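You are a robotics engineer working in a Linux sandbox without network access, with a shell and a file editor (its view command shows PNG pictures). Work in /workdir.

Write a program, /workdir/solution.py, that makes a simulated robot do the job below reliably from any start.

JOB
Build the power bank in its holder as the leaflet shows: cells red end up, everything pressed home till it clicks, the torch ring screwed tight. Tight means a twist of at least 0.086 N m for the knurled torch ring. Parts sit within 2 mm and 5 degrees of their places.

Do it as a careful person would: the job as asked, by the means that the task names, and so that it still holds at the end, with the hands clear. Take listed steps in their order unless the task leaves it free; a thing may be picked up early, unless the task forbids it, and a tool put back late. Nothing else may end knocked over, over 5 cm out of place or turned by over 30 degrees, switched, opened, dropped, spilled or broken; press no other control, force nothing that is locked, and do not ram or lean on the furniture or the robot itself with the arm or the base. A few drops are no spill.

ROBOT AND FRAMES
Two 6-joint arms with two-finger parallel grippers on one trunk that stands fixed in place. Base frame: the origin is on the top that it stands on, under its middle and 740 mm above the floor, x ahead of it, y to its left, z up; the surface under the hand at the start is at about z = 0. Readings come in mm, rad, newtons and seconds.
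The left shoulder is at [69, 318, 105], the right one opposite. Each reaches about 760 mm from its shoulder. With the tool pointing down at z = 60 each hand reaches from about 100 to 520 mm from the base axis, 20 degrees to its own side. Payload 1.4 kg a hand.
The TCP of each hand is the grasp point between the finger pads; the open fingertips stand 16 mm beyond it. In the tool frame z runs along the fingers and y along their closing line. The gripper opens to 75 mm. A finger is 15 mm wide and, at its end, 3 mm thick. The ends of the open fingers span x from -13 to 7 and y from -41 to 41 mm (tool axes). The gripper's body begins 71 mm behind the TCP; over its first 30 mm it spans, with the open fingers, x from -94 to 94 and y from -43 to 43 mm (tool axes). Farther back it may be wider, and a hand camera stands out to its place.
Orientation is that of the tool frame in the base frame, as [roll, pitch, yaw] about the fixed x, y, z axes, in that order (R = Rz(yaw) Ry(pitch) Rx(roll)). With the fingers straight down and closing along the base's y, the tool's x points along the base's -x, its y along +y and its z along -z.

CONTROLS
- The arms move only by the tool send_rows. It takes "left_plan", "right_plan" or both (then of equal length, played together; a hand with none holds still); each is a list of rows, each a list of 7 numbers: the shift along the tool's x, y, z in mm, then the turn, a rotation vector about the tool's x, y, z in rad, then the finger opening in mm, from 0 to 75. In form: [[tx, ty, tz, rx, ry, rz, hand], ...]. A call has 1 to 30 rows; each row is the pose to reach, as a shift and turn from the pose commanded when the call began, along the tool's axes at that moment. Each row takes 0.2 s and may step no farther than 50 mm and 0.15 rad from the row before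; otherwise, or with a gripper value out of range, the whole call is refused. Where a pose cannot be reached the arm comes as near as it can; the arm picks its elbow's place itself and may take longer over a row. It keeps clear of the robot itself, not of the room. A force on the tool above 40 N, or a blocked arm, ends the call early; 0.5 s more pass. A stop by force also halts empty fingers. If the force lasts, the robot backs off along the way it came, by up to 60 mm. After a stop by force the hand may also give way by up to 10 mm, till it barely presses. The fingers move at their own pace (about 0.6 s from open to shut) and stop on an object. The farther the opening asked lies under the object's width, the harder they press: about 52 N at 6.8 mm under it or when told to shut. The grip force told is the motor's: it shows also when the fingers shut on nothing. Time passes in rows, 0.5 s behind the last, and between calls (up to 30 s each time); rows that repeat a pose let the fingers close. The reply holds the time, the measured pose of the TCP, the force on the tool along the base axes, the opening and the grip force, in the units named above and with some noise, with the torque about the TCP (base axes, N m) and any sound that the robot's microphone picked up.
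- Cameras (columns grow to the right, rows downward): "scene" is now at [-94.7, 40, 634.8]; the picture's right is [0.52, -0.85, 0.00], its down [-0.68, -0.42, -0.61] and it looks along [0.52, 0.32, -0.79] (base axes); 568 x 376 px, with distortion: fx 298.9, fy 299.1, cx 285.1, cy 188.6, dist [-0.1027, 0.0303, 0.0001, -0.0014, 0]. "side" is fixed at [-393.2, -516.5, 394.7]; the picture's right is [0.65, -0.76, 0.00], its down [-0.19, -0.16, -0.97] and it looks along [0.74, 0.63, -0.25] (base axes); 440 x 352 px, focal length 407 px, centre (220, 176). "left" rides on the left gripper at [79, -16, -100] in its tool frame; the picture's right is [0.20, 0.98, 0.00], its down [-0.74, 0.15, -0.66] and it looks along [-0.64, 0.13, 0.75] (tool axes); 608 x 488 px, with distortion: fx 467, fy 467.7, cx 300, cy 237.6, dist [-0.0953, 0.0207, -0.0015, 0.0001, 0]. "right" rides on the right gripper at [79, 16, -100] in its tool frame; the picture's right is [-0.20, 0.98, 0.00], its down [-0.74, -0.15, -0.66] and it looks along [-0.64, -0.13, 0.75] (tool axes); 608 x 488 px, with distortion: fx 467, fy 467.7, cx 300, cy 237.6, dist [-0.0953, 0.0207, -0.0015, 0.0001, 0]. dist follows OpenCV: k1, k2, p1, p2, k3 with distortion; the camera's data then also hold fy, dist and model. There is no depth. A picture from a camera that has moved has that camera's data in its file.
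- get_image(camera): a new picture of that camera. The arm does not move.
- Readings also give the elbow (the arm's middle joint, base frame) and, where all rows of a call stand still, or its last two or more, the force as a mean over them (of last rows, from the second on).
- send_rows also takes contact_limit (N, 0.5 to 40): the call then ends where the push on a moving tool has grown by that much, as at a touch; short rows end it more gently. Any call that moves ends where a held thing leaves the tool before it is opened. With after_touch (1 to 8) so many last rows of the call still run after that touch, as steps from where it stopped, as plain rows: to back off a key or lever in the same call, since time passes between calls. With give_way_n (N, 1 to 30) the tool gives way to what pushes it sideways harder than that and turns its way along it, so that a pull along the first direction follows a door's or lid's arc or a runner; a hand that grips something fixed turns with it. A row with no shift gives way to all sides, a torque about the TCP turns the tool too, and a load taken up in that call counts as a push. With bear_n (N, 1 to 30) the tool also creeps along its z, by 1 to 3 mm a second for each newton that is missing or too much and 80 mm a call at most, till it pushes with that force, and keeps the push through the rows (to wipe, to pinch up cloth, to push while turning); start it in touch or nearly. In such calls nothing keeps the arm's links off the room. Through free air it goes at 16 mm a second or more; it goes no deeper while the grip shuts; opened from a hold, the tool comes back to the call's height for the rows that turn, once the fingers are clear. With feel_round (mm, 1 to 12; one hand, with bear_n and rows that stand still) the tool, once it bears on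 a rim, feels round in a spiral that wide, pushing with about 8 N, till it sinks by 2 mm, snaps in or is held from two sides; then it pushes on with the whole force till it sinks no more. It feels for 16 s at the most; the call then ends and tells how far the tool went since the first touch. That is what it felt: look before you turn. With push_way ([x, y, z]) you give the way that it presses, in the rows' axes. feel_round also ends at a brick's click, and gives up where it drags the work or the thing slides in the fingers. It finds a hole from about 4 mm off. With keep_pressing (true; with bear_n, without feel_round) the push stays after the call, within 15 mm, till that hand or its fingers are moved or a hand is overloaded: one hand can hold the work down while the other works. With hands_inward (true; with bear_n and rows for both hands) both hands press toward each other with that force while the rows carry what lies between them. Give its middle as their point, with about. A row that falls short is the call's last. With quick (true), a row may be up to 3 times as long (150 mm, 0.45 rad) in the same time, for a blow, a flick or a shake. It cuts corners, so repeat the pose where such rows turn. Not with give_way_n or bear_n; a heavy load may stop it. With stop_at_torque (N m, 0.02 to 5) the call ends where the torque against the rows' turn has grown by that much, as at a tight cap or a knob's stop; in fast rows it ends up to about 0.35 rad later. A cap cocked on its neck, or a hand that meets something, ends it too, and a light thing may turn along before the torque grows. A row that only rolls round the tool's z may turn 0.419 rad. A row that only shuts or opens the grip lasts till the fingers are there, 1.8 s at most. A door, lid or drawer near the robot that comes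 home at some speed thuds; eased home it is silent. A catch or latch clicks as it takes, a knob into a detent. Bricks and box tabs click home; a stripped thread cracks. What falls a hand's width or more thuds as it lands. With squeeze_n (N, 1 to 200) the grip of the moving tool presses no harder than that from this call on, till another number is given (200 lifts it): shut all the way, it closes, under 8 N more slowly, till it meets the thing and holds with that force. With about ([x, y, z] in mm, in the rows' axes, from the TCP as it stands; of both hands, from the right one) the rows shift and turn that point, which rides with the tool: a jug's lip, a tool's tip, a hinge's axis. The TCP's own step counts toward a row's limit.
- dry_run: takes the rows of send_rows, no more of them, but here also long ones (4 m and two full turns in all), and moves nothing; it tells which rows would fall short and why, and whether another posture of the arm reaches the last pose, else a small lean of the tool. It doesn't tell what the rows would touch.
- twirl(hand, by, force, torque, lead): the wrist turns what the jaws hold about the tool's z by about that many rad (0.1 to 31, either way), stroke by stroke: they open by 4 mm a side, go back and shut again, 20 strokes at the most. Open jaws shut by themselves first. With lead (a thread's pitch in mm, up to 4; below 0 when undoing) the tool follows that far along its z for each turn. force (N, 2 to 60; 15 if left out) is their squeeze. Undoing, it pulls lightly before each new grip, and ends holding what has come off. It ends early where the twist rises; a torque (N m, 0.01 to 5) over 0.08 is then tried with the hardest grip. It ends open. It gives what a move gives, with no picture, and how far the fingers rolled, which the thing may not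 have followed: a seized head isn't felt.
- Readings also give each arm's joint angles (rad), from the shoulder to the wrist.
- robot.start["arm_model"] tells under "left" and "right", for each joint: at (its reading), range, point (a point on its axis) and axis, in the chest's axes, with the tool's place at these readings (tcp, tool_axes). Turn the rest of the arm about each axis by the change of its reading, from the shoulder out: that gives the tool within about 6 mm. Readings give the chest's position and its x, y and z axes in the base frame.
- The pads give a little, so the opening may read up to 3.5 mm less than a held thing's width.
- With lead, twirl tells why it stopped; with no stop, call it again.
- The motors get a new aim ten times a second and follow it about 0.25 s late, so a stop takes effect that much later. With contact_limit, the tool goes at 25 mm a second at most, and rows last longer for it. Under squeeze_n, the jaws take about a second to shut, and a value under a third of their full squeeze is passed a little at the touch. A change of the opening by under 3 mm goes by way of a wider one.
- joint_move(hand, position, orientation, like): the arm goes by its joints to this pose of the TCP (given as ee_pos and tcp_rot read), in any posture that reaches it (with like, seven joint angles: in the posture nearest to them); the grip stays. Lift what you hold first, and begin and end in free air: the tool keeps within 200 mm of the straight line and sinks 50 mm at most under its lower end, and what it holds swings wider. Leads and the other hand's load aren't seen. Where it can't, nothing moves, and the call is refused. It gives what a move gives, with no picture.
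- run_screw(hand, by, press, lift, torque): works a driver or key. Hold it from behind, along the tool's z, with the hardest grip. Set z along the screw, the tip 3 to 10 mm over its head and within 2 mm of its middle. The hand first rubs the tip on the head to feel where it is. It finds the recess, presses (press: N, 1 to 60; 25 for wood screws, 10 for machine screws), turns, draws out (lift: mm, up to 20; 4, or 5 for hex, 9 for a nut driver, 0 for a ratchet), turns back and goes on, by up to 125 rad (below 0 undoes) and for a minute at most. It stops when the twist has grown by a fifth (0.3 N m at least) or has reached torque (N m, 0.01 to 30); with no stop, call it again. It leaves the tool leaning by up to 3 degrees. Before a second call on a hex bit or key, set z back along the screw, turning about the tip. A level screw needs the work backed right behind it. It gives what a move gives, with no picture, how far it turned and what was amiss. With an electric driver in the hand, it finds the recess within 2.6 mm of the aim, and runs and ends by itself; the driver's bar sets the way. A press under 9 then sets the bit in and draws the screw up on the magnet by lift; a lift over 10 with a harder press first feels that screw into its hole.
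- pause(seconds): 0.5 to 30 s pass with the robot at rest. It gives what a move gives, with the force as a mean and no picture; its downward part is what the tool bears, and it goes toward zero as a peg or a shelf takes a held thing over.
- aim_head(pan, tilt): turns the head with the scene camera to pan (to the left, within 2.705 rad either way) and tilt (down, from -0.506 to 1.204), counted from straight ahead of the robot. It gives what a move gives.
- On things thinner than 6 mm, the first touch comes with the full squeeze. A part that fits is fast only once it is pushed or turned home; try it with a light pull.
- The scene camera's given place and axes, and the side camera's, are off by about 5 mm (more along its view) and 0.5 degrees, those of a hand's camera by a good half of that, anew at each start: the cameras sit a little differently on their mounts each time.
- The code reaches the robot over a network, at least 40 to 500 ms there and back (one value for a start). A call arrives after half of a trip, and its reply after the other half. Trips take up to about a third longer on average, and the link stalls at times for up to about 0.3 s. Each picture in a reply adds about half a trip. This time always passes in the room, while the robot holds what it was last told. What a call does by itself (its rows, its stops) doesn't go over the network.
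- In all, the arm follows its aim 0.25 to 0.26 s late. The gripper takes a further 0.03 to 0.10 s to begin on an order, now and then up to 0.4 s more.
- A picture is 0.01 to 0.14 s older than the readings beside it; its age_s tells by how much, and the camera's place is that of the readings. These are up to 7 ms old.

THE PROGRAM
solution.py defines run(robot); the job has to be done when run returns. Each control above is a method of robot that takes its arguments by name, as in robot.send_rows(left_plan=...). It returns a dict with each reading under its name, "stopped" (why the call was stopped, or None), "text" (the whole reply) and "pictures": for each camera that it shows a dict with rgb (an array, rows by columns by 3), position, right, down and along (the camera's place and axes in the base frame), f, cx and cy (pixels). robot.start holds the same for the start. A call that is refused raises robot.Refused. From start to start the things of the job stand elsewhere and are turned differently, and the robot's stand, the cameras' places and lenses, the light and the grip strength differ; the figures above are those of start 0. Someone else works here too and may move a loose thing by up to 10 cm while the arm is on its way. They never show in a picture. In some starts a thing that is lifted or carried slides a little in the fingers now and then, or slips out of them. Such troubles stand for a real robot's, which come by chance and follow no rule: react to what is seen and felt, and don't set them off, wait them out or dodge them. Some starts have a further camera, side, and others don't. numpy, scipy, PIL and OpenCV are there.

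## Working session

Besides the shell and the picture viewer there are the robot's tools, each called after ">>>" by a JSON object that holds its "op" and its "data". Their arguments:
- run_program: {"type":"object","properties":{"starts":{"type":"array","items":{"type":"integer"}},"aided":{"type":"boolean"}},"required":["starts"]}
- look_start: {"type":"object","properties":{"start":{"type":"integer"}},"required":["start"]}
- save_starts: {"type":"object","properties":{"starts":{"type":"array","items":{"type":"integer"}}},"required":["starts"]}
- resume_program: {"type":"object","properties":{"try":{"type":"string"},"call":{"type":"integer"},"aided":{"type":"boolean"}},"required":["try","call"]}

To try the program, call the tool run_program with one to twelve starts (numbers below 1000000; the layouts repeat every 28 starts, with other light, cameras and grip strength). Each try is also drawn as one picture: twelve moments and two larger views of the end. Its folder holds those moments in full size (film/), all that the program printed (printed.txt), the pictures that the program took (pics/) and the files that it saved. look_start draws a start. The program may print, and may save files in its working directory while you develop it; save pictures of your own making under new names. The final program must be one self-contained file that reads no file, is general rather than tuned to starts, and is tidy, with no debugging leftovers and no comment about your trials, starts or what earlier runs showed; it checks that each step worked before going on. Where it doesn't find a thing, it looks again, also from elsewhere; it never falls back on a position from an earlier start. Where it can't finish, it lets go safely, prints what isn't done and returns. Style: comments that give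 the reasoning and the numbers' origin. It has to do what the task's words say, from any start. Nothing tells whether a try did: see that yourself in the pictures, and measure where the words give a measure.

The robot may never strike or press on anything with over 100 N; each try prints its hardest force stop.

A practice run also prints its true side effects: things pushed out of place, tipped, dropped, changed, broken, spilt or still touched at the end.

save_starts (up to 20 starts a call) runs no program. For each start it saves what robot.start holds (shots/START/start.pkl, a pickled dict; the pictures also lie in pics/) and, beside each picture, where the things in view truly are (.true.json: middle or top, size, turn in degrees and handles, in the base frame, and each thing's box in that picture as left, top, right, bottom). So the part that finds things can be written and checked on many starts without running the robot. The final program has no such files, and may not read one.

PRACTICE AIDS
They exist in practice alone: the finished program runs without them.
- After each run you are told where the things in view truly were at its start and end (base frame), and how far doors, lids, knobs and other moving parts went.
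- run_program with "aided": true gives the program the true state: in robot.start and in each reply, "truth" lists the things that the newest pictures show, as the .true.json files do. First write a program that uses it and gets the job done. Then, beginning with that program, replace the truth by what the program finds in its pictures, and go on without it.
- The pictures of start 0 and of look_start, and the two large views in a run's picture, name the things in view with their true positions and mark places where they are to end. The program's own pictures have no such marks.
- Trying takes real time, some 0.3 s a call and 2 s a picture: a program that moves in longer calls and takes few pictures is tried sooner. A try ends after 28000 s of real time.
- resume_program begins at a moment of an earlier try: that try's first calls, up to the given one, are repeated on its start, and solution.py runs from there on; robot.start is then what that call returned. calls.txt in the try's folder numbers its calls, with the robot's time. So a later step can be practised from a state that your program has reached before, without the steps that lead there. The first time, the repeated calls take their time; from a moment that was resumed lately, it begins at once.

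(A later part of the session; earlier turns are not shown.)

```bash
cd /workdir && cat src/50_find.py src/55_bench.py
```

```text
# ----------------------------------------------------------------------------
# Finding things in a picture.
# ----------------------------------------------------------------------------
def peaks(score, least, apart):
    """Rows and columns of the local maxima above least, the highest first."""
    top = (score > least) & (score == cv2.dilate(score, np.ones((apart, apart), np.uint8)))
    return sorted(zip(*np.nonzero(top)), key=lambda at: -score[at])


def find_holders(picture):
    """Poses at which the scene picture may show the holder, the likeliest first: a white frame
    that is brighter on all four sides than both the black foot in it and the mat round it."""
    step = 3.0  # mm, about a pixel
    y, x = np.meshgrid(np.arange(-750, 750, step), np.arange(100, 600, step))
    uv = picture.pixels(np.stack([x, y, np.full(x.shape, HOLDER_TOP)], -1))
    blue = np.log(sample(picture.smooth, uv)[..., 2] + 12)
    v, u = np.meshgrid(*[np.arange(-36, 37) * step] * 2)
    yaws, scores = np.arange(0, 180, 6) * DEG, []
    for yaw in yaws:
        a, b = u * np.cos(yaw) + v * np.sin(yaw), v * np.cos(yaw) - u * np.sin(yaw)

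        def mean(where):
            return cv2.filter2D(blue, -1, where.astype(np.float32) / where.sum())

        foot = np.maximum(*[mean((abs(a - s * 27) < 26) & (abs(b) < 20)) for s in (-1, 1)])
        frame = np.array([mean((abs(a - s * 68) < 5) & (abs(b) < 24)) for s in (-1, 1)]
                         + [mean((abs(b - s * 35) < 4) & (abs(a) < 60)) for s in (-1, 1)])
        mat = np.array([mean((abs(a - s * 90) < 7) & (abs(b) < 30)) for s in (-1, 1)]
                       + [mean((abs(b - s * 56) < 7) & (abs(a) < 60)) for s in (-1, 1)])
        scores.append(np.minimum(0.7 * (frame.min(0) - foot), np.median(frame - mat, 0)) * picture.sees(uv))
    scores = np.array(scores, np.float32)
    found = []
    for at in peaks(scores.max(0), 0.2, 21)[:4]:
        guess = inv(picture.pose) @ flat(x[at], y[at], 0, yaws[scores.argmax(0)[at]])
        fit = Fit(picture, holder_edges, guess, spread(4, 4, 0.1, 0.1, 0.1, 4), (3, 2))
        T = picture.pose @ fit.pose
        found.append((scores.max(0)[at] * fit.share, flat(T[0, 3], T[1, 3], 0, yaw_of(T))))
        log("holder?", vec(found[-1][1]), round(scores.max(0)[at], 2), round(fit.share, 2))  #D
    return [T for _, T in sorted(found, key=lambda pair: -pair[0])]


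class TopView:
    """A picture laid out on a level grid, in which the edges of a thing are sought at every place and turn."""

    def __init__(self, picture, step):
        self.picture, self.step, self.levels, self.maps = picture, step, {}, {}
        u, v = np.meshgrid(np.linspace(0, picture.width, 5), np.linspace(0, 0.83 * picture.height, 5))
        shown = np.vstack([picture.on_plane(np.c_[u.ravel(), v.ravel()], z)[:, :2] for z in (0, 65)])
        shown = np.clip(shown, picture.pose[:2, 3] - 420, picture.pose[:2, 3] + 420)
        low, high = shown.min(0) - 20, shown.max(0) + 20
        self.y, self.x = np.meshgrid(np.arange(low[1], high[1], step), np.arange(low[0], high[0], step))

    def level(self, z):
        """The slopes along x and y of the colours' logarithms on the plane at height z, over two steps of the grid."""
        if z not in self.levels:
            uv = self.picture.pixels(np.stack([self.x, self.y, np.full(self.x.shape, z)], -1))
            log = np.log(sample(self.picture.smooth, uv) + 12)
            shown = cv2.erode(self.picture.sees(uv).astype(np.float32), None)[..., None]
            self.levels[z] = [cv2.Sobel(log, -1, 1 - k, k, scale=0.25) * shown for k in (1, 0)]
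        return self.levels[z]

    def edge_map(self, z, colour, sector, border):
        """How well (0 to 100) an edge of this colour shows within a step of each place, facing one of 16 ways."""
        key = (round(z / 3) * 3, tuple(colour), border)
        if key not in self.maps:
            gx, gy = (slope @ np.float32(colour if colour.any() else 4 * BRIGHT) for slope in self.level(key[0]))
            strength, way = cv2.cartToPolar(-gx, -gy)
            strength = np.uint8(np.clip(250 * strength - 30, 0, 100))
            way = np.uint8(np.rint(way * 32 / np.pi))
            period = 64 if colour.any() else 32
            self.maps[key] = [np.pad(cv2.dilate(strength * ((way + np.uint8(67 - 4 * k)) % period <= 6), None), border).astype(np.uint16)
                              for k in range(16)]
        return self.maps[key][sector % 16]

    def search(self, kind, most):
        """The level poses at which the most of a kind's edges show."""
        border, (rows, columns) = int(np.linalg.norm(kind.size[:2]) / 2 / self.step) + 2, self.x.shape
        yaws = [0.0] if kind.round else np.arange(0, kind.period * DEG, 4 * self.step / kind.size[0])
        scores = np.zeros((len(yaws), rows, columns), np.uint16)
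        for score, yaw in zip(scores, yaws):
            places = np.rint(apply(turn(2, yaw), kind.template[:, :3]) / self.step).astype(int) + border
            sectors = np.rint((np.arctan2(kind.template[:, 7], kind.template[:, 6]) + yaw) * 8 / np.pi).astype(int)
            for edge, (i, j, _), sector in zip(kind.template, places, sectors):
                score += self.edge_map(edge[2] + kind.rests[0], edge[9:], sector, border)[i:i + rows, j:j + columns]
        best = cv2.GaussianBlur(scores.max(0).astype(np.float32), (0, 0), 0.7) / (100 * len(kind.template))
        return [flat(self.x[at], self.y[at], kind.rests[0], yaws[scores[:, at[0], at[1]].argmax()])
                for at in peaks(best, 0.15, int(kind.size[1] / self.step))[:most]]


class Thing:
    """A thing on the table. merit says how surely it is one, weight how well its pose is known."""

    def __init__(self, kind, pose, merit=1.0, weight=0.0):
        self.kind, self.pose, self.merit, self.weight = kind, pose, merit, weight
        self.tries = 0  # how often it was gone for in vain
        self.missed = []  # the tool's poses at which the fingers did not get it
        self.askew = kind is LYING_CELL  # a cell that may not stand upright, so that one picture cannot tell its pose

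    @property
    def box(self):
        return self.pose, self.kind.size

    @property
    def top(self):
        return self.pose @ shift(z=self.kind.size[2])


def leeway(leaning):
    """How far a thing's pose may be from a guess at it, if it may lean on something and if not."""
    return spread(8, 8, 6, 6, 6, 4) if leaning else spread(5, 5, 2, 1, 1, 3)


def sightings(picture, kinds, lost=(), expected=None):
    """The things of these kinds in a hand's picture. One that was lost may have landed on something, so it is also
    sought tilted; one that is expected is also sought just where it was. Other things that look alike fit by up to 0.6 of their edges."""
    views, eye = {False: TopView(picture, 2.0), True: TopView(picture, 1.0)}, picture.pose[:3, 3]
    for kind in kinds:
        prior, reaches = leeway(kind is BOARD or kind in lost), (5, 3, 2) if kind.round else (10, 6, 3, 2)
        stands = [(z, np.eye(4)) for z in kind.rests]
        if kind in lost:
            stands += [(12, np.eye(4))] + [(7, turn(axis, way * DEG)) for axis, most in ((0, 15), (1, 8)) for way in (-most, most)]
        fits = [max((Fit(picture, kind.edges, inv(picture.pose) @ shift(*(T[:3, 3] - eye) * (z - T[2, 3]) / (T[2, 3] - eye[2])) @ T @ lean, prior, reaches)
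                     for z, lean in stands), key=lambda fit: fit.count) for T in views[kind.round].search(kind, kind.count + 3)]
        again = [best_fit(picture, kind.edges, inv(picture.pose) @ expected.pose, prior, (4, 8), around(4))] if expected and expected.kind is kind else []
        for fit in fits + again:
            whole, ease = fit.count / len(kind.edges(inv(fit.pose)[:3, 3])), 0.1 * (fit in again)
            if fit.share > 0.62 - ease and whole > 0.45 - ease:
                yield Thing(kind, picture.pose @ fit.pose, (2 * fit.share + whole) / 3, whole ** 2 / np.linalg.norm(fit.pose[:3, 3]))


# A cell as one picture shows it, however it lies: the eye, the ray to the middle of the red band,
# the way across that ray in which the red end points, and whether the picture holds all of it.
Streak = collections.namedtuple("Streak", "eye ray way whole")


def streaks(picture):
    """The patches of green with red at one end that are as wide as a cell, and longer than that."""
    log, eye = np.log(picture.smooth + 12), picture.pose[:3, 3]
    green = (log[..., 1] - log[..., ::2].max(2) > 0.2) & picture.clear
    red = (log @ RED > 0.4) & (log[..., 1] - log[..., 2] < 0.4) & picture.clear  # and not orange
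    both = cv2.morphologyEx(np.uint8(green | red), cv2.MORPH_CLOSE, np.ones((7, 7)))  # closing bridges the glint
    for outline in cv2.findContours(both, cv2.RETR_EXTERNAL, cv2.CHAIN_APPROX_SIMPLE)[0]:
        if cv2.contourArea(outline) < 200:
            continue
        patch = cv2.fillConvexPoly(np.zeros_like(both), cv2.convexHull(outline), 1) > 0
        if not 0.015 < red[patch].mean() < 0.3 or green[patch].mean() < 0.3:
            continue
        rays = picture.rays(np.argwhere(patch)[:, ::-1]) @ picture.pose[:3, :3].T
        rays /= np.linalg.norm(rays, axis=1, keepdims=True)
        ray, middle = rays[red[patch]].mean(0), rays.mean(0)
        way, across = np.linalg.svd(rays - middle, full_matrices=False)[2][:2]
        ray -= across * ((ray - middle) @ across)
        if 13 < np.ptp(rays @ across) * (eye[2] - 25) / abs(middle[2]) < 26 and np.ptp(rays @ way) > 1.6 * np.ptp(rays @ across):
            rim = np.argwhere(cv2.dilate(np.uint8(patch), np.ones((5, 5))))[:, ::-1]
            yield Streak(eye, ray / np.linalg.norm(ray), way * np.sign((ray - middle) @ way), picture.sees(rim, 1).all())


def cell_pose(views):
    """A cell's pose from its streaks in several pictures. Each puts its axis in a plane through the eye.
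    As far as they leave it open, it lies flat on the table."""
    axis = np.linalg.svd([np.cross(view.ray, view.way) for view in views] + [(0, 0, 0.04)])[2][2]
    axis *= np.sign(sum(view.way for view in views) @ axis)
    A, b = np.diag([0, 0, 1e-3]), np.array([0, 0, 9e-3])
    for view in views:
        # The band's near side lies on average 7 mm off the axis, so its ray meets the axis farther on.
        slant, across = view.ray @ axis, np.eye(3) - np.outer(view.ray, view.ray)
        A, b = A + across, b + across @ (view.eye - axis * (58.4 + 7 * slant / np.sqrt(max(1 - slant ** 2, 0.05))))
    return flat(*np.linalg.solve(A, b), np.arctan2(axis[1], axis[0])) @ turn(1, np.arccos(axis[2]))


# ----------------------------------------------------------------------------
# The work bench: where the holder and the parts are.
# ----------------------------------------------------------------------------
# The robot's fixed parts as boxes (pose and size; round if as long as wide): the head's post, which leans back, and the arms' pedestals.
ROBOT = [(shift(5, 0), (115, 115, 50)), (shift(10, 0) @ turn(1, -0.2), (70, 70, 700)),
         *[(shift(*base[:2]), (90, 90, 85)) for base in ARM_BASE.values()]]


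class Bench:
    # The hand's views of the holder for calibrating: the tool's yaw, outward lean and sideways lean (degrees)
    # and the camera's distance. They turn each wrist joint both ways and keep the fingers above the parts.
    VANTAGES = ((-90, 0, 0, 250), (-50, 15, 10, 260), (0, 0, -15, 240), (0, 5, 10, 270), (50, -12, 0, 225),
                (100, 10, 10, 240), (80, 0, 0, 225))

    def __init__(self, robot):
        self.robot = robot
        self.arms = [Arm(robot, hand) for hand in ARM_BASE]
        self.lenses = {}  # a picture of each hand, to tell what it would see from elsewhere
        self.calibration = None
        self.busy = None  # the arm that is not parked
        self.seen = []  # what was taken for a loose part or a rack
        self.lost = set()  # the kinds of which one fell or vanished
        self.tray = []  # its floor and its blocks, as boxes
        self.built = []  # the parts in the holder, with their poses in its frame

    @property
    def holder(self):
        return self.calibration.holder

    @property
    def things(self):
        return [thing for kind in KINDS for thing in self.known(kind)]

    @property
    def stack(self):
        """The height of the work in the holder, with 7 mm for the pins, sockets or neck on its top part."""
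        return max([19.0] + [thing.pose[2, 3] + thing.kind.size[2] + 7 for thing in self.built])

    @property
    def ceiling(self):
        """The height above which the hand and its load may cross: the tallest part, the sleeve, stands 80 high."""
        return max(95.0, self.stack + 12)

    def work_edges(self, eye):
        """The edges of the holder and of the large parts in it, less what they hide of each other."""
        owners = [(None, holder_edges(eye))]
        for thing in self.built:
            if thing.merit and thing.kind in (GREY_SPACER, ORANGE_SPACER, SLEEVE, COVER):
                owners.append((thing, moved(thing.pose, thing.kind.edges, eye)))
        return np.vstack([edges[~self.behind(eye, edges[:, :3], [thing.box for thing in self.built if thing is not owner])]
                          for owner, edges in owners])

    @staticmethod
    def behind(eye, points, boxes):
        """Which points these boxes hide from the eye."""
        found = np.zeros(len(points), bool)
        for pose, size in boxes:
            found |= hidden(apply(inv(pose), eye), apply(inv(pose), points), np.multiply(size, (-0.5, -0.5, 0)), np.multiply(size, (0.5, 0.5, 1)))
        return found

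    def park(self):
        if self.busy:
            self.busy.travel(PARKED, self.ceiling)
        self.busy = None

    def use(self, arm):
        """One arm works at a time."""
        if arm is not self.busy:
            self.park()
        self.busy = arm

    def travel(self, arm, q, opening=None):
        self.use(arm)
        if not arm.travel(q, self.ceiling, opening):
            raise Trouble("the robot itself is in the way")

    def visit(self, arm, q):
        """A picture from the posture q, or None if the robot itself is in the way."""
        self.use(arm)
        return arm.look() if arm.travel(q, self.ceiling, OPEN) else None

    def find_holder(self):
        for arm in self.arms:
            arm.learn_aim(rise=15)
            self.travel(arm, PARKED)
            self.busy, self.lenses[arm] = None, arm.look()
        pan = self.robot.start["head pan, tilt"][0]
        for aside in (0.0, -0.6, 0.6):
            self.robot.aim_head(pan=pan + aside, tilt=0.98)
            for guess in find_holders(Picture(self.robot.get_image(camera="scene")["pictures"]["scene"]))[:2]:
                for arm in self.arms:
                    arm.model.set(0 * arm.model.errors)
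                self.calibration = Calibration([arm.model for arm in self.arms], guess)
                self.arms.sort(key=lambda arm: arm.outward(guess)[1])
                if self.calibrate(self.arms[0]):
                    # The other arm joins in only where it is near enough to look at the holder.
                    if self.arms[1].outward(guess)[1] > 540 or not self.calibrate(self.arms[1]):
                        del self.arms[1]
                    return
        raise NotFound("the holder was not found")

    def calibrate(self, arm):
        """Looks at the holder from several sides, first from high up. Tells whether it is there."""
        middle = apply(self.holder, [(0, 0, HOLDER_TOP)])
        corners = apply(self.holder, [(x, y, HOLDER_TOP) for x in (-75, 0, 75) for y in (-40, 0, 40)])
        if not any(self.view_holder(*view) for views in self.overviews(corners, [arm], 2) for view in views):
            return False
        way = arm.outward(self.holder)[0]
        for yaw, out, side, distance in self.VANTAGES:
            T = turn(2, np.arctan2(way[1], way[0])) @ turn(1, -out * DEG) @ turn(0, side * DEG) @ turn(2, yaw * DEG) @ DOWN
            ahead = apply(T @ arm.model.mount, [(0, -0.22 * distance, distance)])  # in the picture's free half
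            T = shift(*(middle - ahead)[0]) @ T
            T = shift(*way * max(0, 175 - arm.outward(T @ WRIST)[1])) @ T  # keeps the wrist off the arm itself
            if arm.room(T) > -0.3:
                self.view_holder(arm, arm.aloft(arm.leaning(T), self.ceiling, hand_points(OPEN)))
        log("errors", arm.hand, (arm.model.errors / arm.model.SIGMA).round(1), vec(self.holder))  #D
        return True

    def view_holder(self, arm, q):
        """Adds a picture of the fingers and the holder to the calibration. Tells whether the holder was in it."""
        picture, calibration = self.visit(arm, q), self.calibration
        if picture is None:
            return False
        first = not any(model is arm.model for model, *_ in calibration.holder_views)
        masked, picture.clear = picture.clear, np.ones_like(picture.clear)
        J = twists(inv(arm.model.mount))
        fit = Fit(picture, lambda eye: finger_edges(OPEN), inv(arm.model.mount), J.T @ spread(2, 2, 3, 0.3, 0.3, 0.3) @ J,
                  (20, 16, 12, 8, 5, 3, 2) if first else (6, 3, 2))
        if fit.share > 0.5:
            calibration.finger_views.append((arm.model, fit))
        fingers = fit.share  #D
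        picture.clear = masked
        guess, prior = calibration.prior(arm.model, arm.q)
        fit = best_fit(picture, holder_edges, guess, prior / 4, (14,), around(9, 6 if first else 1))
        keep(arm, picture, "holder", fit=fit.pose)  #D
        log("cal", round(fingers, 2), round(fit.share, 2), fit.count, vec(inv(guess) @ fit.pose))  #D
        if fit.share < 0.62 or fit.count < 40:
            return False
        calibration.holder_views.append((arm.model, arm.q, fit))
        calibration.solve(3)
        return True

    def lookouts(self, arm):
        """Postures in which the hand's camera looks down from 300 to 400 mm, near the arm or farther out.
        Toward the middle the head's post ends the swing."""
        inward = -1 if arm.hand == "left" else 1
        postures = ((-12, 17, 0, 22), (-12, 17, 0, 0), (2, -10, 14, 22), (8, -32, 30, 22))
        for swing, (shoulder, elbow, lean, roll), side in itertools.product(range(-119, 78, 7), postures, (-1, 1)):
            q = np.array([inward * swing, shoulder, elbow, -lean - shoulder - elbow, roll * side, -90 * side]) * DEG
            q = arm.leaning(arm.model.tool(q))
            if (roll or swing > 60) and self.clearance(apply(arm.model.tool(q), BODY), self.fixtures()) > 45:
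                yield q

    def overviews(self, points, arms, rounds):
        """Rounds of few lookouts (arm and joints); with each round every point is seen from one place more."""
        choices, shown = [], []
        for arm in arms:
            lens = self.lenses[arm]
            margin = cv2.distanceTransform(np.pad(lens.clear, 1).astype(np.uint8), cv2.DIST_L2, 3)
            for q in self.lookouts(arm):
                P = apply(inv(arm.model.tool(q) @ arm.model.mount), points)
                inside = sample(margin, lens.project(P)[None] + 1)[0]
                choices.append((arm, q))
                shown.append((inside > 30) * (P[:, 2] < 520) * (1 + inside / 3000))
        shown, wanted = np.array(shown), np.zeros(len(points))
        for _ in range(rounds):
            wanted, picked = wanted + 1, []
            while (shown @ (wanted > 0)).max() > 0.004 * len(points):
                best = (shown @ (wanted > 0)).argmax()
                wanted, shown[best] = wanted - (shown[best] > 0), 0
                picked.append(choices[best])
            yield sorted(picked, key=lambda view: (view[0] is not self.busy, view[1][5], view[1][0] * view[1][5]))

    def fixtures(self):
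        """What stands in the room: the robot, the leaflet on its stand behind the holder, and the walls at their nearest."""
        x, y = self.holder[:2, 3]
        return [*ROBOT, (shift(x + 270, y + 35) @ turn(1, 0.2) @ shift(200), (400, 490, 900)),
                (shift(x + 620, y), (400, 3000, 900)), (shift(x, y + 750), (3000, 400, 900))]

    def holder_boxes(self):
        return [(self.holder, (150, 80, 15)), (self.holder, (117, 54, self.stack))]

    def obstacles(self, *ignored):
        return self.fixtures() + self.holder_boxes() + self.tray + [thing.box for thing in self.things if thing not in ignored]

    @staticmethod
    def clearance(points, boxes):
        """The least distance of the points from the boxes; below 0 inside one."""
        least = np.inf
        for pose, size in boxes:
            out = abs(apply(inv(pose), points) - (0, 0, size[2] / 2))
            out = np.c_[np.hypot(*out.T[:2]), out[:, 2]] - np.array(size[1:]) / 2 if size[0] == size[1] else out - np.array(size) / 2
            least = min(least, (np.linalg.norm(np.maximum(out, 0), axis=1) + np.minimum(out.max(1), 0)).min())
        return least

    def zone(self):
        """Points all over the stretch of table on which the job's parts may lie."""
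        x, y = self.holder[:2, 3]
        points = np.array([(a, b, 30.0) for a in np.arange(-20, x + 330, 25) for b in np.arange(y - 420, y + 360, 25)])
        return points[np.min([np.linalg.norm(points[:, :2] - base[:2], axis=1) for base in [*ARM_BASE.values(), (0, 0)]], 0) > 70]

    def wanted(self, kind):
        return kind.count - sum(thing.kind is kind for thing in self.built)

    def known(self, kind, least=0.0):
        """The surest things of a kind, as many as the job still has."""
        found = sorted((thing for thing in self.seen if thing.kind is kind and thing.merit > least), key=lambda thing: -thing.merit)
        return found if kind in (CELL, LYING_CELL) and self.wanted(CELL) else found[:self.wanted(kind)]

    def strays(self, picture, ignored=None):
        """The streaks in a picture that are neither of a known cell nor of a drawing on the leaflet."""
        tops = [self.holder @ thing.top for thing in self.built if thing.kind is CELL] + [thing.top for thing in self.known(CELL) if thing is not ignored]
        return [streak for streak in streaks(picture) if self.clearance([cell_pose([streak])[:3, 3]], self.fixtures()) > 0
                and all(np.linalg.norm(np.cross(apply(top, (0, 0, -9)) - streak.eye, streak.ray)) > 12 for top in tops)]

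    def note(self, picture, expected=None):
        """Brings the list of things up to date with a picture, and gives those that it shows."""
        shown = []
        kinds = [kind for kind in KINDS if self.wanted(kind)]
        for new in sorted(sightings(picture, kinds, self.lost - {CELL}, expected), key=lambda thing: -thing.merit):
            middle = [new.pose[:3, 3] * (1, 1, 0) + (0, 0, 7)]
            on_holder = new.kind in self.lost - {CELL} and apart(new.pose, self.holder) > 10
            if self.clearance(middle, self.fixtures() + self.holder_boxes() * (not on_holder)) < 0:
                continue  # the work itself, or a drawing on the leaflet
            same = [thing for thing in self.seen if thing.kind is new.kind and apart(thing.top, new.top) < 16 + new.kind.size[0] / 6]
            old = min(same, key=lambda thing: apart(thing.top, new.top), default=None)
            if old is None:
                self.seen.append(new)
            elif old not in shown and not old.askew:
                old.merit = max(old.merit, new.merit)
                if new.weight > 0.5 * old.weight:
                    old.pose, old.weight = new.pose, new.weight
            shown.append(old or new)
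        for thing in [thing for thing in self.seen if thing not in shown and thing.kind is not RACK and not thing.askew]:
            top = apply(thing.pose, thing.kind.corners[thing.kind.corners[:, 2] > 0] * (1.3, 1.3, 1))
            clear = picture.sees(picture.pixels(top), 15) & ~self.behind(picture.pose[:3, 3], top, self.obstacles(thing))
            if clear.all() and 60 < apply(inv(picture.pose), top)[:, 2].mean() < 270:
                self.seen.remove(thing)  # it would be in plain view, so it is gone
        # A standing cell can look like a lying one, so those are sought only when none is known to stand any more.
        for streak in self.strays(picture) if len(self.built) > 1 and self.wanted(CELL) and not self.known(CELL) else ():
            new = Thing(LYING_CELL, cell_pose([streak]) @ inv(TOPPLED), 0.9 if streak.whole else 0.7)
            if all(apart(thing.pose, new.pose) > 20 for thing in self.seen if thing.kind is LYING_CELL):
                self.seen.append(new)
        return shown

    def survey(self, points, rounds, counts):
        """Looks over these points of the table, round by round, till so many things of each kind are known.
        Within a round only sure ones count: the best false sightings reach a merit of 0.8."""
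        def enough(least):
            return all(len(self.known(kind, least)) >= count for kind, count in counts.items()) or self.known(LYING_CELL, least)

        for views in self.overviews(points, self.arms, rounds) if len(points) and not enough(0) else ():
            for view in itertools.takewhile(lambda view: not enough(0.8), views):
                picture = self.visit(*view)
                if picture:
                    self.note(picture)
                    keep(view[0], picture, "survey")  #D
            log(" surveyed", [len(self.known(kind)) for kind in counts])  #D
            if enough(0):
                break

    def take_stock(self):
        self.survey(self.zone(), 2, {kind: kind.count for kind in KINDS})
        # The tray's three blocks stand in a row, 74 mm apart, with the contact plates on the first two.
        for blue, red in itertools.product(self.known(BLUE_PLATE), self.known(RED_PLATE)):
            if abs(apart(blue.pose, red.pose) - 74) < 12:
                tray = flat(*red.pose[:2, 3], 0, yaw_of(blue.pose) + wrap(yaw_of(red.pose) - yaw_of(blue.pose), np.pi) / 2)
                self.tray = [(tray, (140, 214, 3))] + [(tray @ shift(0, y), (44, 24, 12)) for y in (-74, 0, 74)]

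    def search(self, kind, near):
        """Looks for a thing that is missing: first round the place where it last was, then everywhere."""
        zone = self.zone()
        self.survey(zone[np.linalg.norm((zone - near[:3, 3])[:, :2], axis=1) < 125], 2, {kind: 1})
        self.survey(zone, 3, {kind: 1})

    def fix(self, arm, picture):
        """Corrects the arm's pose by a picture of the work."""
        prior = self.calibration.prior(arm.model, arm.q)[1] / 4 if arm.sure is None else arm.sure
        guess = inv(picture.pose) @ self.holder
        fit = best_fit(picture, self.work_edges, guess, prior, (4, 10))
        keep(arm, picture, "fix", fit=fit.pose, built=[(t.kind.name, t.pose) for t in self.built])  #D
        log(" fix", round(fit.share, 2), fit.count, vec(inv(guess) @ fit.pose), "sd", np.sqrt(np.diag(np.linalg.inv(fit.info + prior)))[:3])  #D
        if fit.count > 8 and fit.share > 0.45 + 3 / fit.count:
            if arm.sure is None and fit.count > 20:
                self.calibration.holder_views.append((arm.model, arm.q, fit))
                self.calibration.solve(1)
            arm.local = self.holder @ inv(arm.model.tool(arm.q) @ arm.model.mount @ fit.pose)
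            arm.sure = np.linalg.inv(np.linalg.inv(prior + fit.info) + self.calibration.expect(arm.model, arm.q)[2])
            picture.pose = arm.pose @ arm.model.mount
```

```bash
cd /workdir && cat src/30_parts.py; cat dev/base.py; cat show.py; cat off.py
```

```text
# ----------------------------------------------------------------------------
# The things. Each one's frame lies in the middle of its underside, with x along its length.
# Sizes were measured in the hand cameras' pictures, with the cells' pitch of 21 mm as the scale.
# ----------------------------------------------------------------------------
ANY, BRIGHT = np.zeros(3), np.ones(3) / 3
BLUE, RED, GREEN = np.array([-1.0, 0, 1]), np.array([1.0, -1, 0]), np.array([-0.7, 1, -0.3])
GRID = [(21.0 * i, 10.5 * j) for j in (-1, 1) for i in range(-2, 3)]
HOLDER_TOP = 12.0
TOPPLED = shift(z=9) @ turn(1, 90 * DEG) @ shift(z=-32.5)  # a cell that lies with its red end along x


def rectangle(x, y, z, length, width, colour, count):
    return [line((*a + (x, y), z), (*b + (x, y), z), (*out, 0), colour, max(2, round(count * np.linalg.norm(b - a) / length)))
            for a, b, out, _ in sides(length, width, 0.8)]


def can_sides(eye, radius, low, high, colour, count):
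    """The two lines along which the eye grazes an upright cylinder."""
    if np.hypot(*eye[:2]) < 1.5 * radius:
        return []
    toward, aside = np.arctan2(eye[1], eye[0]), np.arccos(radius / np.hypot(*eye[:2]))
    outs = [np.array([np.cos(a), np.sin(a), 0]) for a in (toward - aside, toward + aside)]
    return [line(radius * out + (0, 0, low), radius * out + (0, 0, high), out, colour, count) for out in outs]


def holder_edges(eye):
    """The white plate, its four screws and the black foot with its rim."""
    top = HOLDER_TOP
    edges = box_outline(eye, 149.85, 80.08, None, top, 6, 2 * BRIGHT + BLUE)
    edges += box_outline(eye, 116.6, 53.8, top, None, 4, -BRIGHT)
    for a, b, out, count in sides(111.2, 48.2, 3):
        if (a - eye[:2]) @ out > 0.62 * (eye[2] - top):
            edges.append(line((*a, top + 6.24), (*b, top + 6.24), (*out, 0), -BRIGHT, count))
    for a, b, out, count in sides(116.6, 53.8, 4):
        if 0 < (a - eye[:2]) @ out < 0.3 * (eye[2] - top):
            edges.append(line((*a, top), (*b, top), (*out, 0), -BRIGHT, count))
    return np.vstack(edges + [circle(x, y, top + 2.58, 1.8, -2 * BRIGHT, 10) for x in (-66.93, 66.93) for y in (-29.97, 29.97)])


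def blue_edges(eye):
    return np.vstack(box_outline(eye, 106.1, 43.15, 0, 2, 2, 1.5 * BLUE) + [circle(x, y, 2, 6, -1.5 * BLUE, 12) for x, y in GRID])


def grey_edges(eye):
    """The outline and the far half of each hole's rim, behind which the shaded wall shows."""
    holes = [circle(x, y, 10, 9.3, -4 * BRIGHT, 12, np.arctan2(y - eye[1], x - eye[0]), 3.0) for x, y in GRID]
    return np.vstack(box_outline(eye, 106.8, 44, 0, 10, 2, ANY) + holes)


def orange_edges(eye):
    return np.vstack(box_outline(eye, 106.8, 43.8, 0, 10, 3, -1.5 * BLUE) + [circle(x, y, 10, 4, BLUE, 12) for x, y in GRID])


def red_edges(eye):
    strips = [edge for y in (-10.5, 10.5) for edge in rectangle(0, y, 2, 92.35, 6.3, -1.5 * RED, 16)]
    return np.vstack(box_outline(eye, 99.6, 37.55, 0, 2, 2, 1.5 * RED) + strips)


def board_edges(eye):
    """The green plate, its lamp and its two chips, less what its two sockets hide."""
    edges = box_outline(eye, 97.7, 35.7, 4.4, 6, 2, 2 * GREEN) + [circle(0, 0, 6.5, 3.1, BRIGHT, 12)]
    for at in np.array([(18, 9, 0), (-18, -9, 0)]):
        edges += [edge[1::len(edge) // 4] + np.r_[at, np.zeros(9)] for edge in box_outline(eye - at, 9, 9, 6, 7.5, 1, -2 * GREEN)]
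    edges = np.vstack(edges)
    for x in (-40, 40):
        edges = edges[~hidden(eye, edges[:, :3], (x - 4.5, -8, 6), (x + 4.5, 8, 15))]
    return edges


def sleeve_outline(eye):
    """The outline, with the two upright corners that the eye grazes."""
    edges = box_outline(eye, 115.7, 52.7, 0, 80, 4, 1.5 * BLUE)
    for way in np.array([(-1, -1), (-1, 1), (1, -1), (1, 1)]):
        if (eye[:2] * way > (57.85, 26.35)).sum() == 1:
            corner = np.r_[way * (55.85, 24.35), np.zeros(10)]
            grazed = sorted(can_sides(eye - corner[:3], 2, 3, 77, 1.5 * BLUE, 16), key=lambda edge: edge[0, 6:8] @ way)
            edges += [edge + corner for edge in grazed[1:]]
    return np.vstack(edges)


def sleeve_edges(eye):
    """A side that is seen at a flat angle mirrors the table: it is hardly blue, but still darker."""
    edges = sleeve_outline(eye)
    edges[(edges[:, 2] < 79) & (((eye - edges[:, :3]) * edges[:, 6:9]).sum(1) < 0.3 * np.linalg.norm(eye)), 9:] -= BRIGHT
    return edges


def held_sleeve_edges(eye):
    """In the hand little of the outline shows, but the lower rim does, through the sleeve."""
    rim = np.vstack(rectangle(0, 0, 0, 112, 49, BRIGHT - 1.5 * BLUE, 30))
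    mouth = rim[:, :2] + (eye[:2] - rim[:, :2]) * 80 / eye[2]
    return np.vstack([sleeve_outline(eye), rim[(abs(mouth) < (55, 23.5)).all(1)]])


def cover_edges(eye):
    """The outline, the windows for the sockets and the neck's bore."""
    windows = [edge for x in (-40.1, 40.1) for edge in rectangle(x, 0, 10.6, 8.5, 15.9, ANY, 3)]
    return np.vstack(box_outline(eye, 116, 52.75, 6.6, 10.6, 5, ANY) + windows + [circle(0, 0, 18, 10.06, -3 * BRIGHT, 32)])


def reflector_edges(eye):
    """Both sides of the rim; the rest mirrors the room. From afar the rim is bright, and the lens blurs it to some 3 pixels.
    Near by it may mirror the dark hand, and the hole for the lamp shows through it."""
    if np.linalg.norm(eye) > 190:
        half = max(0.7, np.linalg.norm(eye) / 330)
        return np.vstack([circle(0, 0, 10, 9.32 + half, 4 * BRIGHT, 32), circle(0, 0, 10, 9.32 - half, -4 * BRIGHT, 32)])
    hole = circle(0, 0, 2, 2.9, ANY, 16)
    mouth = hole[:, :2] + (eye[:2] - hole[:, :2]) * 8 / (eye[2] - 2)
    return np.vstack([circle(0, 0, 10, 9.85, ANY, 32), circle(0, 0, 10, 8.8, ANY, 32), hole[np.hypot(*mouth.T) < 8.6]])


def seated_reflector_edges(eye):
    """In the dark neck only the rim's outer side shows."""
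    return circle(0, 0, 10, 9.75, 3 * BRIGHT, 32)


def ring_edges(eye):
    toward = np.arctan2(eye[1], eye[0])
    return np.vstack([circle(0, 0, 12, 15.7, 1.5 * RED, 24, toward + np.pi, 3.0), circle(0, 0, 0, 15.7, 1.5 * RED, 20, toward, 2.4),
                      circle(0, 0, 12, 8.8, -1.5 * RED, 20, toward, 3.4)] + can_sides(eye, 15.7, 1, 11, 1.5 * RED, 4))


def cell_top_edges(eye):
    """The white disc in its thin green rim, whose colour is lost from afar."""
    return circle(0, 0, 64, 7.42, -2.5 * GREEN + BRIGHT * (np.linalg.norm(eye) > 280), 32)


def cell_edges(eye):
    """The top and the red band. The glossy sides mirror the room, so they only serve to tell a cell from afar."""
    toward, edges = np.arctan2(eye[1], eye[0]), [cell_top_edges(eye)]
    if np.hypot(*eye[:2]) > 9 + 0.25 * (eye[2] - 64):
        edges.append(circle(0, 0, 54.57, 8.83, RED, 12, toward, 1.9))
        edges += can_sides(eye, 8.7, 20, 40, 4 * GREEN, 10) if np.linalg.norm(eye) > 280 else [circle(0, 0, 62.22, 8.83, -RED, 12, toward, 2)]
    return np.vstack(edges)


def held_cell_edges(eye):
    """In the air the cell's foot shows too, and tells how it hangs."""
    return np.vstack([cell_edges(eye), circle(0, 0, 0, 9, 4 * GREEN, 24, np.arctan2(eye[1], eye[0]), 2.6)])


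def rack_edges(eye):
    holes = [circle(x, 0, 18, 9.74, -2 * BRIGHT, 8, np.arctan2(eye[1], eye[0] - x), 3.0) for x in range(-80, 81, 40)]
    return np.vstack(box_outline(eye, 199.8, 30.4, None, 18, 4, 2 * BRIGHT + BLUE) + box_outline(eye, 199.8, 30.4, 0, None, 4, ANY) + holes)


class Kind:
    """A kind of thing: its edges, its size, how high over its underside the fingertips take it,
    the heights at which it may rest, how many of it the job has, and its edges when it is held."""

    def __init__(self, name, edges, size, tip=None, rests=(0,), count=1, held_edges=None):
        self.name, self.edges, self.held_edges, self.size = name, edges, held_edges or edges, np.array(size, float)
        self.tip, self.rests, self.count = tip, rests, count
        self.round = size[0] == size[1]
        self.period = 15 if self.round else 180 if edges else 360  # a turn (degrees) that leaves it the same
        self.offsets = around(1.4, int(edges is reflector_edges))  # where fits begin: the two sides of a thin rim look alike
        if self.round:
            self.corners = np.vstack([circle(0, 0, z, size[0] / 2, ANY, 12)[:, :3] for z in (0, size[2])])
        else:
            self.corners = np.array([(x, y, z) for x in np.linspace(-0.5, 0.5, 7) for y in (-0.5, 0, 0.5) for z in (0, 1)]) * size
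        if edges:
            every = np.unique(np.vstack([edges(np.array([x, y, 300.0])) for x in (-150, 150) for y in (-150, 150)]).round(3), axis=0)
            self.template = every[every[:, 5] == 0][::max(1, len(every) // 90)]  # the level edges, as seen from all sides


BLUE_PLATE = Kind("blue contact plate", blue_edges, (107, 44, 2), -2, (12, 0))  # on a block of the tray, or on the table
GREY_SPACER = Kind("grey cell spacer", grey_edges, (107, 44, 10), 5.7)
CELL = Kind("cell", cell_edges, (18, 18, 65), 58.5, (4, 0), 10, held_cell_edges)  # in a rack, or on the table
LYING_CELL = Kind("lying cell", None, (65, 18, 18), 2.5, count=0)  # found by its colours
ORANGE_SPACER = Kind("orange cell spacer", orange_edges, (107, 44, 10), 2.5)
RED_PLATE = Kind("red contact plate", red_edges, (100, 38, 2), -2, (12, 0))
BOARD = Kind("board", board_edges, (98, 36, 7), 1.5, (3,))  # on anything
SLEEVE = Kind("sleeve", sleeve_edges, (116, 53, 80), 35, held_edges=held_sleeve_edges)
COVER = Kind("cover", cover_edges, (116, 53, 11), 6)
REFLECTOR = Kind("reflector", reflector_edges, (20, 20, 10), 4.5)
RING = Kind("torch ring", ring_edges, (32, 32, 12), 3.5)
RACK = Kind("rack", rack_edges, (200, 31, 18), count=2)
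KINDS = (BLUE_PLATE, ORANGE_SPACER, RED_PLATE, BOARD, SLEEVE, GREY_SPACER, COVER, RACK, CELL, LYING_CELL, RING, REFLECTOR)


import pickle,os,time,traceback
cv2.setNumThreads(1)
np.set_printoptions(precision=2,suppress=True,linewidth=250)
CAP=2300;LOG=[];VIEWS=[]
def log(*a):
    with open('log.txt','a') as f: print(*a,file=f)
def vec(T): return to_vec(T)*[1,1,1,1/DEG,1/DEG,1/DEG]
class Rec:
    def __init__(s,robot,n0=0): s.r=robot;s.start=robot.start;s.Refused=robot.Refused;s.n=n0
    def __getstate__(s): return {'n':s.n}
    def __setstate__(s,d): s.__dict__.update(d)
    def __getattr__(s,n):
        if n.startswith('__'): raise AttributeError(n)
        def f(**k):
            r=getattr(s.r,n)(**k);s.n+=1
            LOG.append((s.n,n,{a:b for a,b in k.items() if 'plan' not in a},{a:b for a,b in r.items() if a not in('pictures','text')}))
            ex={a:b for a,b in r.items() if not a.startswith(('left_','right_','chest','head','stops so')) and a not in('pictures','text','truth','clock','taken') and 'joints allow' not in a and b}
            if ex: log('   #',s.n,n,str(ex)[:330])
            if r.get('clock',0)>CAP: raise RuntimeError('time cap')
            return r
        return f
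def keep(arm,p,tag,**k):
    if not hasattr(p,'jpg'): p.jpg=cv2.imencode('.jpg',p.rgb[:,:,::-1],[cv2.IMWRITE_JPEG_QUALITY,96,cv2.IMWRITE_JPEG_SAMPLING_FACTOR,cv2.IMWRITE_JPEG_SAMPLING_FACTOR_444])[1]
    VIEWS.append(dict(tag=tag,n=arm.robot.n,jpg=p.jpg,focal=p.focal,centre=p.centre,dist=p.dist,pose=p.pose,clear=cv2.imencode('.png',p.clear.astype(np.uint8))[1],q=arm.q,width=arm.width,hand=arm.hand,mount=arm.model.mount,**k))
def truly(T,kind):
    for l in LOG[::-1]:
        if l[1]=='get_image': return [(t['centre'],t['yaw'],t['tilt']) for t in l[3].get('truth',[]) if {'cover':'top','cell':'lithium'}.get(kind.name,kind.name) in t['name'] and np.linalg.norm(np.array(t['centre'][:2])-T[:2,3])<(14 if kind is CELL else 60)]
def run(robot):
    import sys,types
    m=types.ModuleType('sol');m.__dict__.update(globals());sys.modules['sol']=m
    for v in list(globals().values()):
        if isinstance(v,(type,types.FunctionType)) and v.__module__==__name__: v.__module__='sol'
    t=time.time()
    try: main(Rec(robot))
    except Exception: log(traceback.format_exc());print(traceback.format_exc()[-300:])
    finally: log('end',len(LOG),'calls',round(time.time()-t),'s, cpu',round(time.process_time()));pickle.dump((LOG,VIEWS),open('log.pkl','wb'))
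from off import *
import sys
run=sys.argv[1];V=getlog(run)[1];size=int(sys.argv[3]) if len(sys.argv)>3 else 500
s=sys.argv[2]
if s.startswith('#'):
    a,b=(list(map(int,s[1:].split('-')))*2)[:2];sel=[i for i,v in enumerate(V) if a<=v['n']<=b]
else: sel=eval(s)
crop=len(sys.argv)>4 and 'c' in sys.argv[4];plain=len(sys.argv)>4 and 'p' in sys.argv[4]
ims=[];lab=[];seen=set()
for i in sel:
    v=V[i]
    if plain and v['n'] in seen: continue
    seen.add(v['n']);p=topic(v);lab.append(f"{i%len(V)} {v['tag']} #{v['n']}")
    K={k.name:k for k in KINDS}
    if 'fit' in v and not plain:
        if v['tag']=='fix':
            b=Bench.__new__(Bench);b.built=[Thing(K[n],T) for n,T in v['built']];sh=b.work_edges
        else: sh=holder_edges if v['tag']=='holder' else K[v['tag']].edges
        ims.append(draw(p,sh,v['fit'],None,size=size,crop=crop))
    else: ims.append(cv2.resize(p.rgb[::-1,::-1,::-1],None,fx=size/608,fy=size/608))
mont(ims,'v/a.png',min(int(sys.argv[5]) if len(sys.argv)>5 else 3,len(ims)),1,lab)
import glob
for _f in sorted(glob.glob('/workdir/'+__import__('os').environ.get('SRC','src')+'/*.py'))+['/workdir/dev/base.py']: exec(compile(open(_f).read(),_f,'exec'))
from mont import *
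from scipy.optimize import least_squares
log=print
def getlog(run): return pickle.load(open(glob.glob(f'/workdir/runs/{run}')[0]+'/log.pkl','rb'))
def topic(v):
    p=Picture.__new__(Picture);p.rgb=v['rgb'] if 'rgb' in v else cv2.imdecode(v['jpg'],1)[:,:,::-1].copy();p.height,p.width=p.rgb.shape[:2];p.focal,p.centre,p.dist,p.pose=v['focal'],v['centre'],v['dist'],v['pose']
    p.smooth=cv2.GaussianBlur(p.rgb.astype(np.float32),(0,0),0.7);p.clear=(np.unpackbits(v['clear']).reshape(p.height,p.width) if 'rgb' in v else cv2.imdecode(v['clear'],0))>0;p.v=v;return p
def pics(run,tag=None): return [topic(v) for v in getlog(run)[1] if tag is None or v['tag'].startswith(tag)]
def draw(p,shape,T,fit=None,sc=2,size=None,crop=True):
    uv=p.project(apply(T,shape(inv(T)[:3,3])[:,:3]))
    lo=np.clip(uv.min(0)-15,0,[p.width-10,p.height-10]);hi=np.clip(uv.max(0)+15,lo+10,[p.width,p.height])
    if not crop: lo=np.zeros(2);hi=np.array([p.width,p.height])
    if size: sc=size/(hi-lo).max()
    im=p.rgb[:,:,::-1].copy();im[~p.clear]=im[~p.clear]*0.7+[40,0,0]
    im=cv2.resize(im,None,fx=sc,fy=sc,interpolation=cv2.INTER_CUBIC)
    for u in uv: cv2.circle(im,tuple(np.rint(((u+.5)*sc-.5)*16).astype(int).tolist()),16,(255,0,255),-1,cv2.LINE_AA,4)
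    if fit is not None and fit.count:
        for u in p.project(apply(T,fit.points)): cv2.circle(im,tuple(np.rint(((u+.5)*sc-.5)*16).astype(int).tolist()),16,(0,255,255),-1,cv2.LINE_AA,4)
    lo=lo*sc;hi=hi*sc
    return im[int(lo[1]):int(hi[1]),int(lo[0]):int(hi[0])][::-1,::-1].copy()
_s=open('/workdir/shapes_dev.py').read();exec(_s[_s.index('def shapefit'):])

class Mock:
    """kinematic stand-in for checking the code's flow"""
    Refused=ValueError
    def __init__(s,n=0):
        s.start=pickle.load(open(f'/workdir/shots/{n}/start.pkl','rb'));s.r={k:v for k,v in s.start.items() if k not in('pictures','arm_model','text')};s.n=0;s.rows=0
    def put(s,h,T,like=None):
        q=least_squares(lambda q:to_vec(inv(T)@tool_at(h,q))*[1,1,1,200,200,200],read_joints(s.r,h)).x;g=1 if h=='left' else -1
        if (q<JOINT_LOW).any() or (q>JOINT_HIGH).any(): print('LIMIT',q/DEG)
        s.r[h+'_ee_pos']=T[:3,3];s.r[h+'_tcp_rot']=Rotation.from_matrix(T[:3,:3]).as_euler('xyz');s.r[h+'_joint angles']=[-g*q[0],q[1],0,q[2]+np.pi/2,q[3]+np.pi/2,g*q[4]+np.pi/2,g*q[5]]
    def joint_move(s,hand,position,orientation,like):
        s.put(hand,read_pose({'a_ee_pos':position,'a_tcp_rot':orientation},'a'));return dict(s.r,stopped=None)
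    def send_rows(s,**k):
        h='left' if 'left_plan' in k else 'right';T=P=read_pose(s.r,h)
        for r in k[h+'_plan']:
            U=T@from_vec(r);v=to_vec(inv(P)@U);P=U;s.rows+=1
            if np.linalg.norm(v[:3])>50 or np.linalg.norm(v[3:])>.15: print('REFUSED',v)
            s.put(h,U)
        return dict(s.r,stopped=None)
    def get_image(s,camera): return {'pictures':s.start['pictures']}
    def aim_head(s,**k): return {}
    def dry_run(s,**k): return {}
def bench(H,cls=None):
    b=(cls or Bench)(Rec(Mock()))
    for arm in b.arms: arm.learn_aim(15);b.lenses[arm]=arm.look()
    b.calibration=Calibration([a.model for a in b.arms],H);b.arms.sort(key=lambda a:a.outward(H)[1]);return b
```

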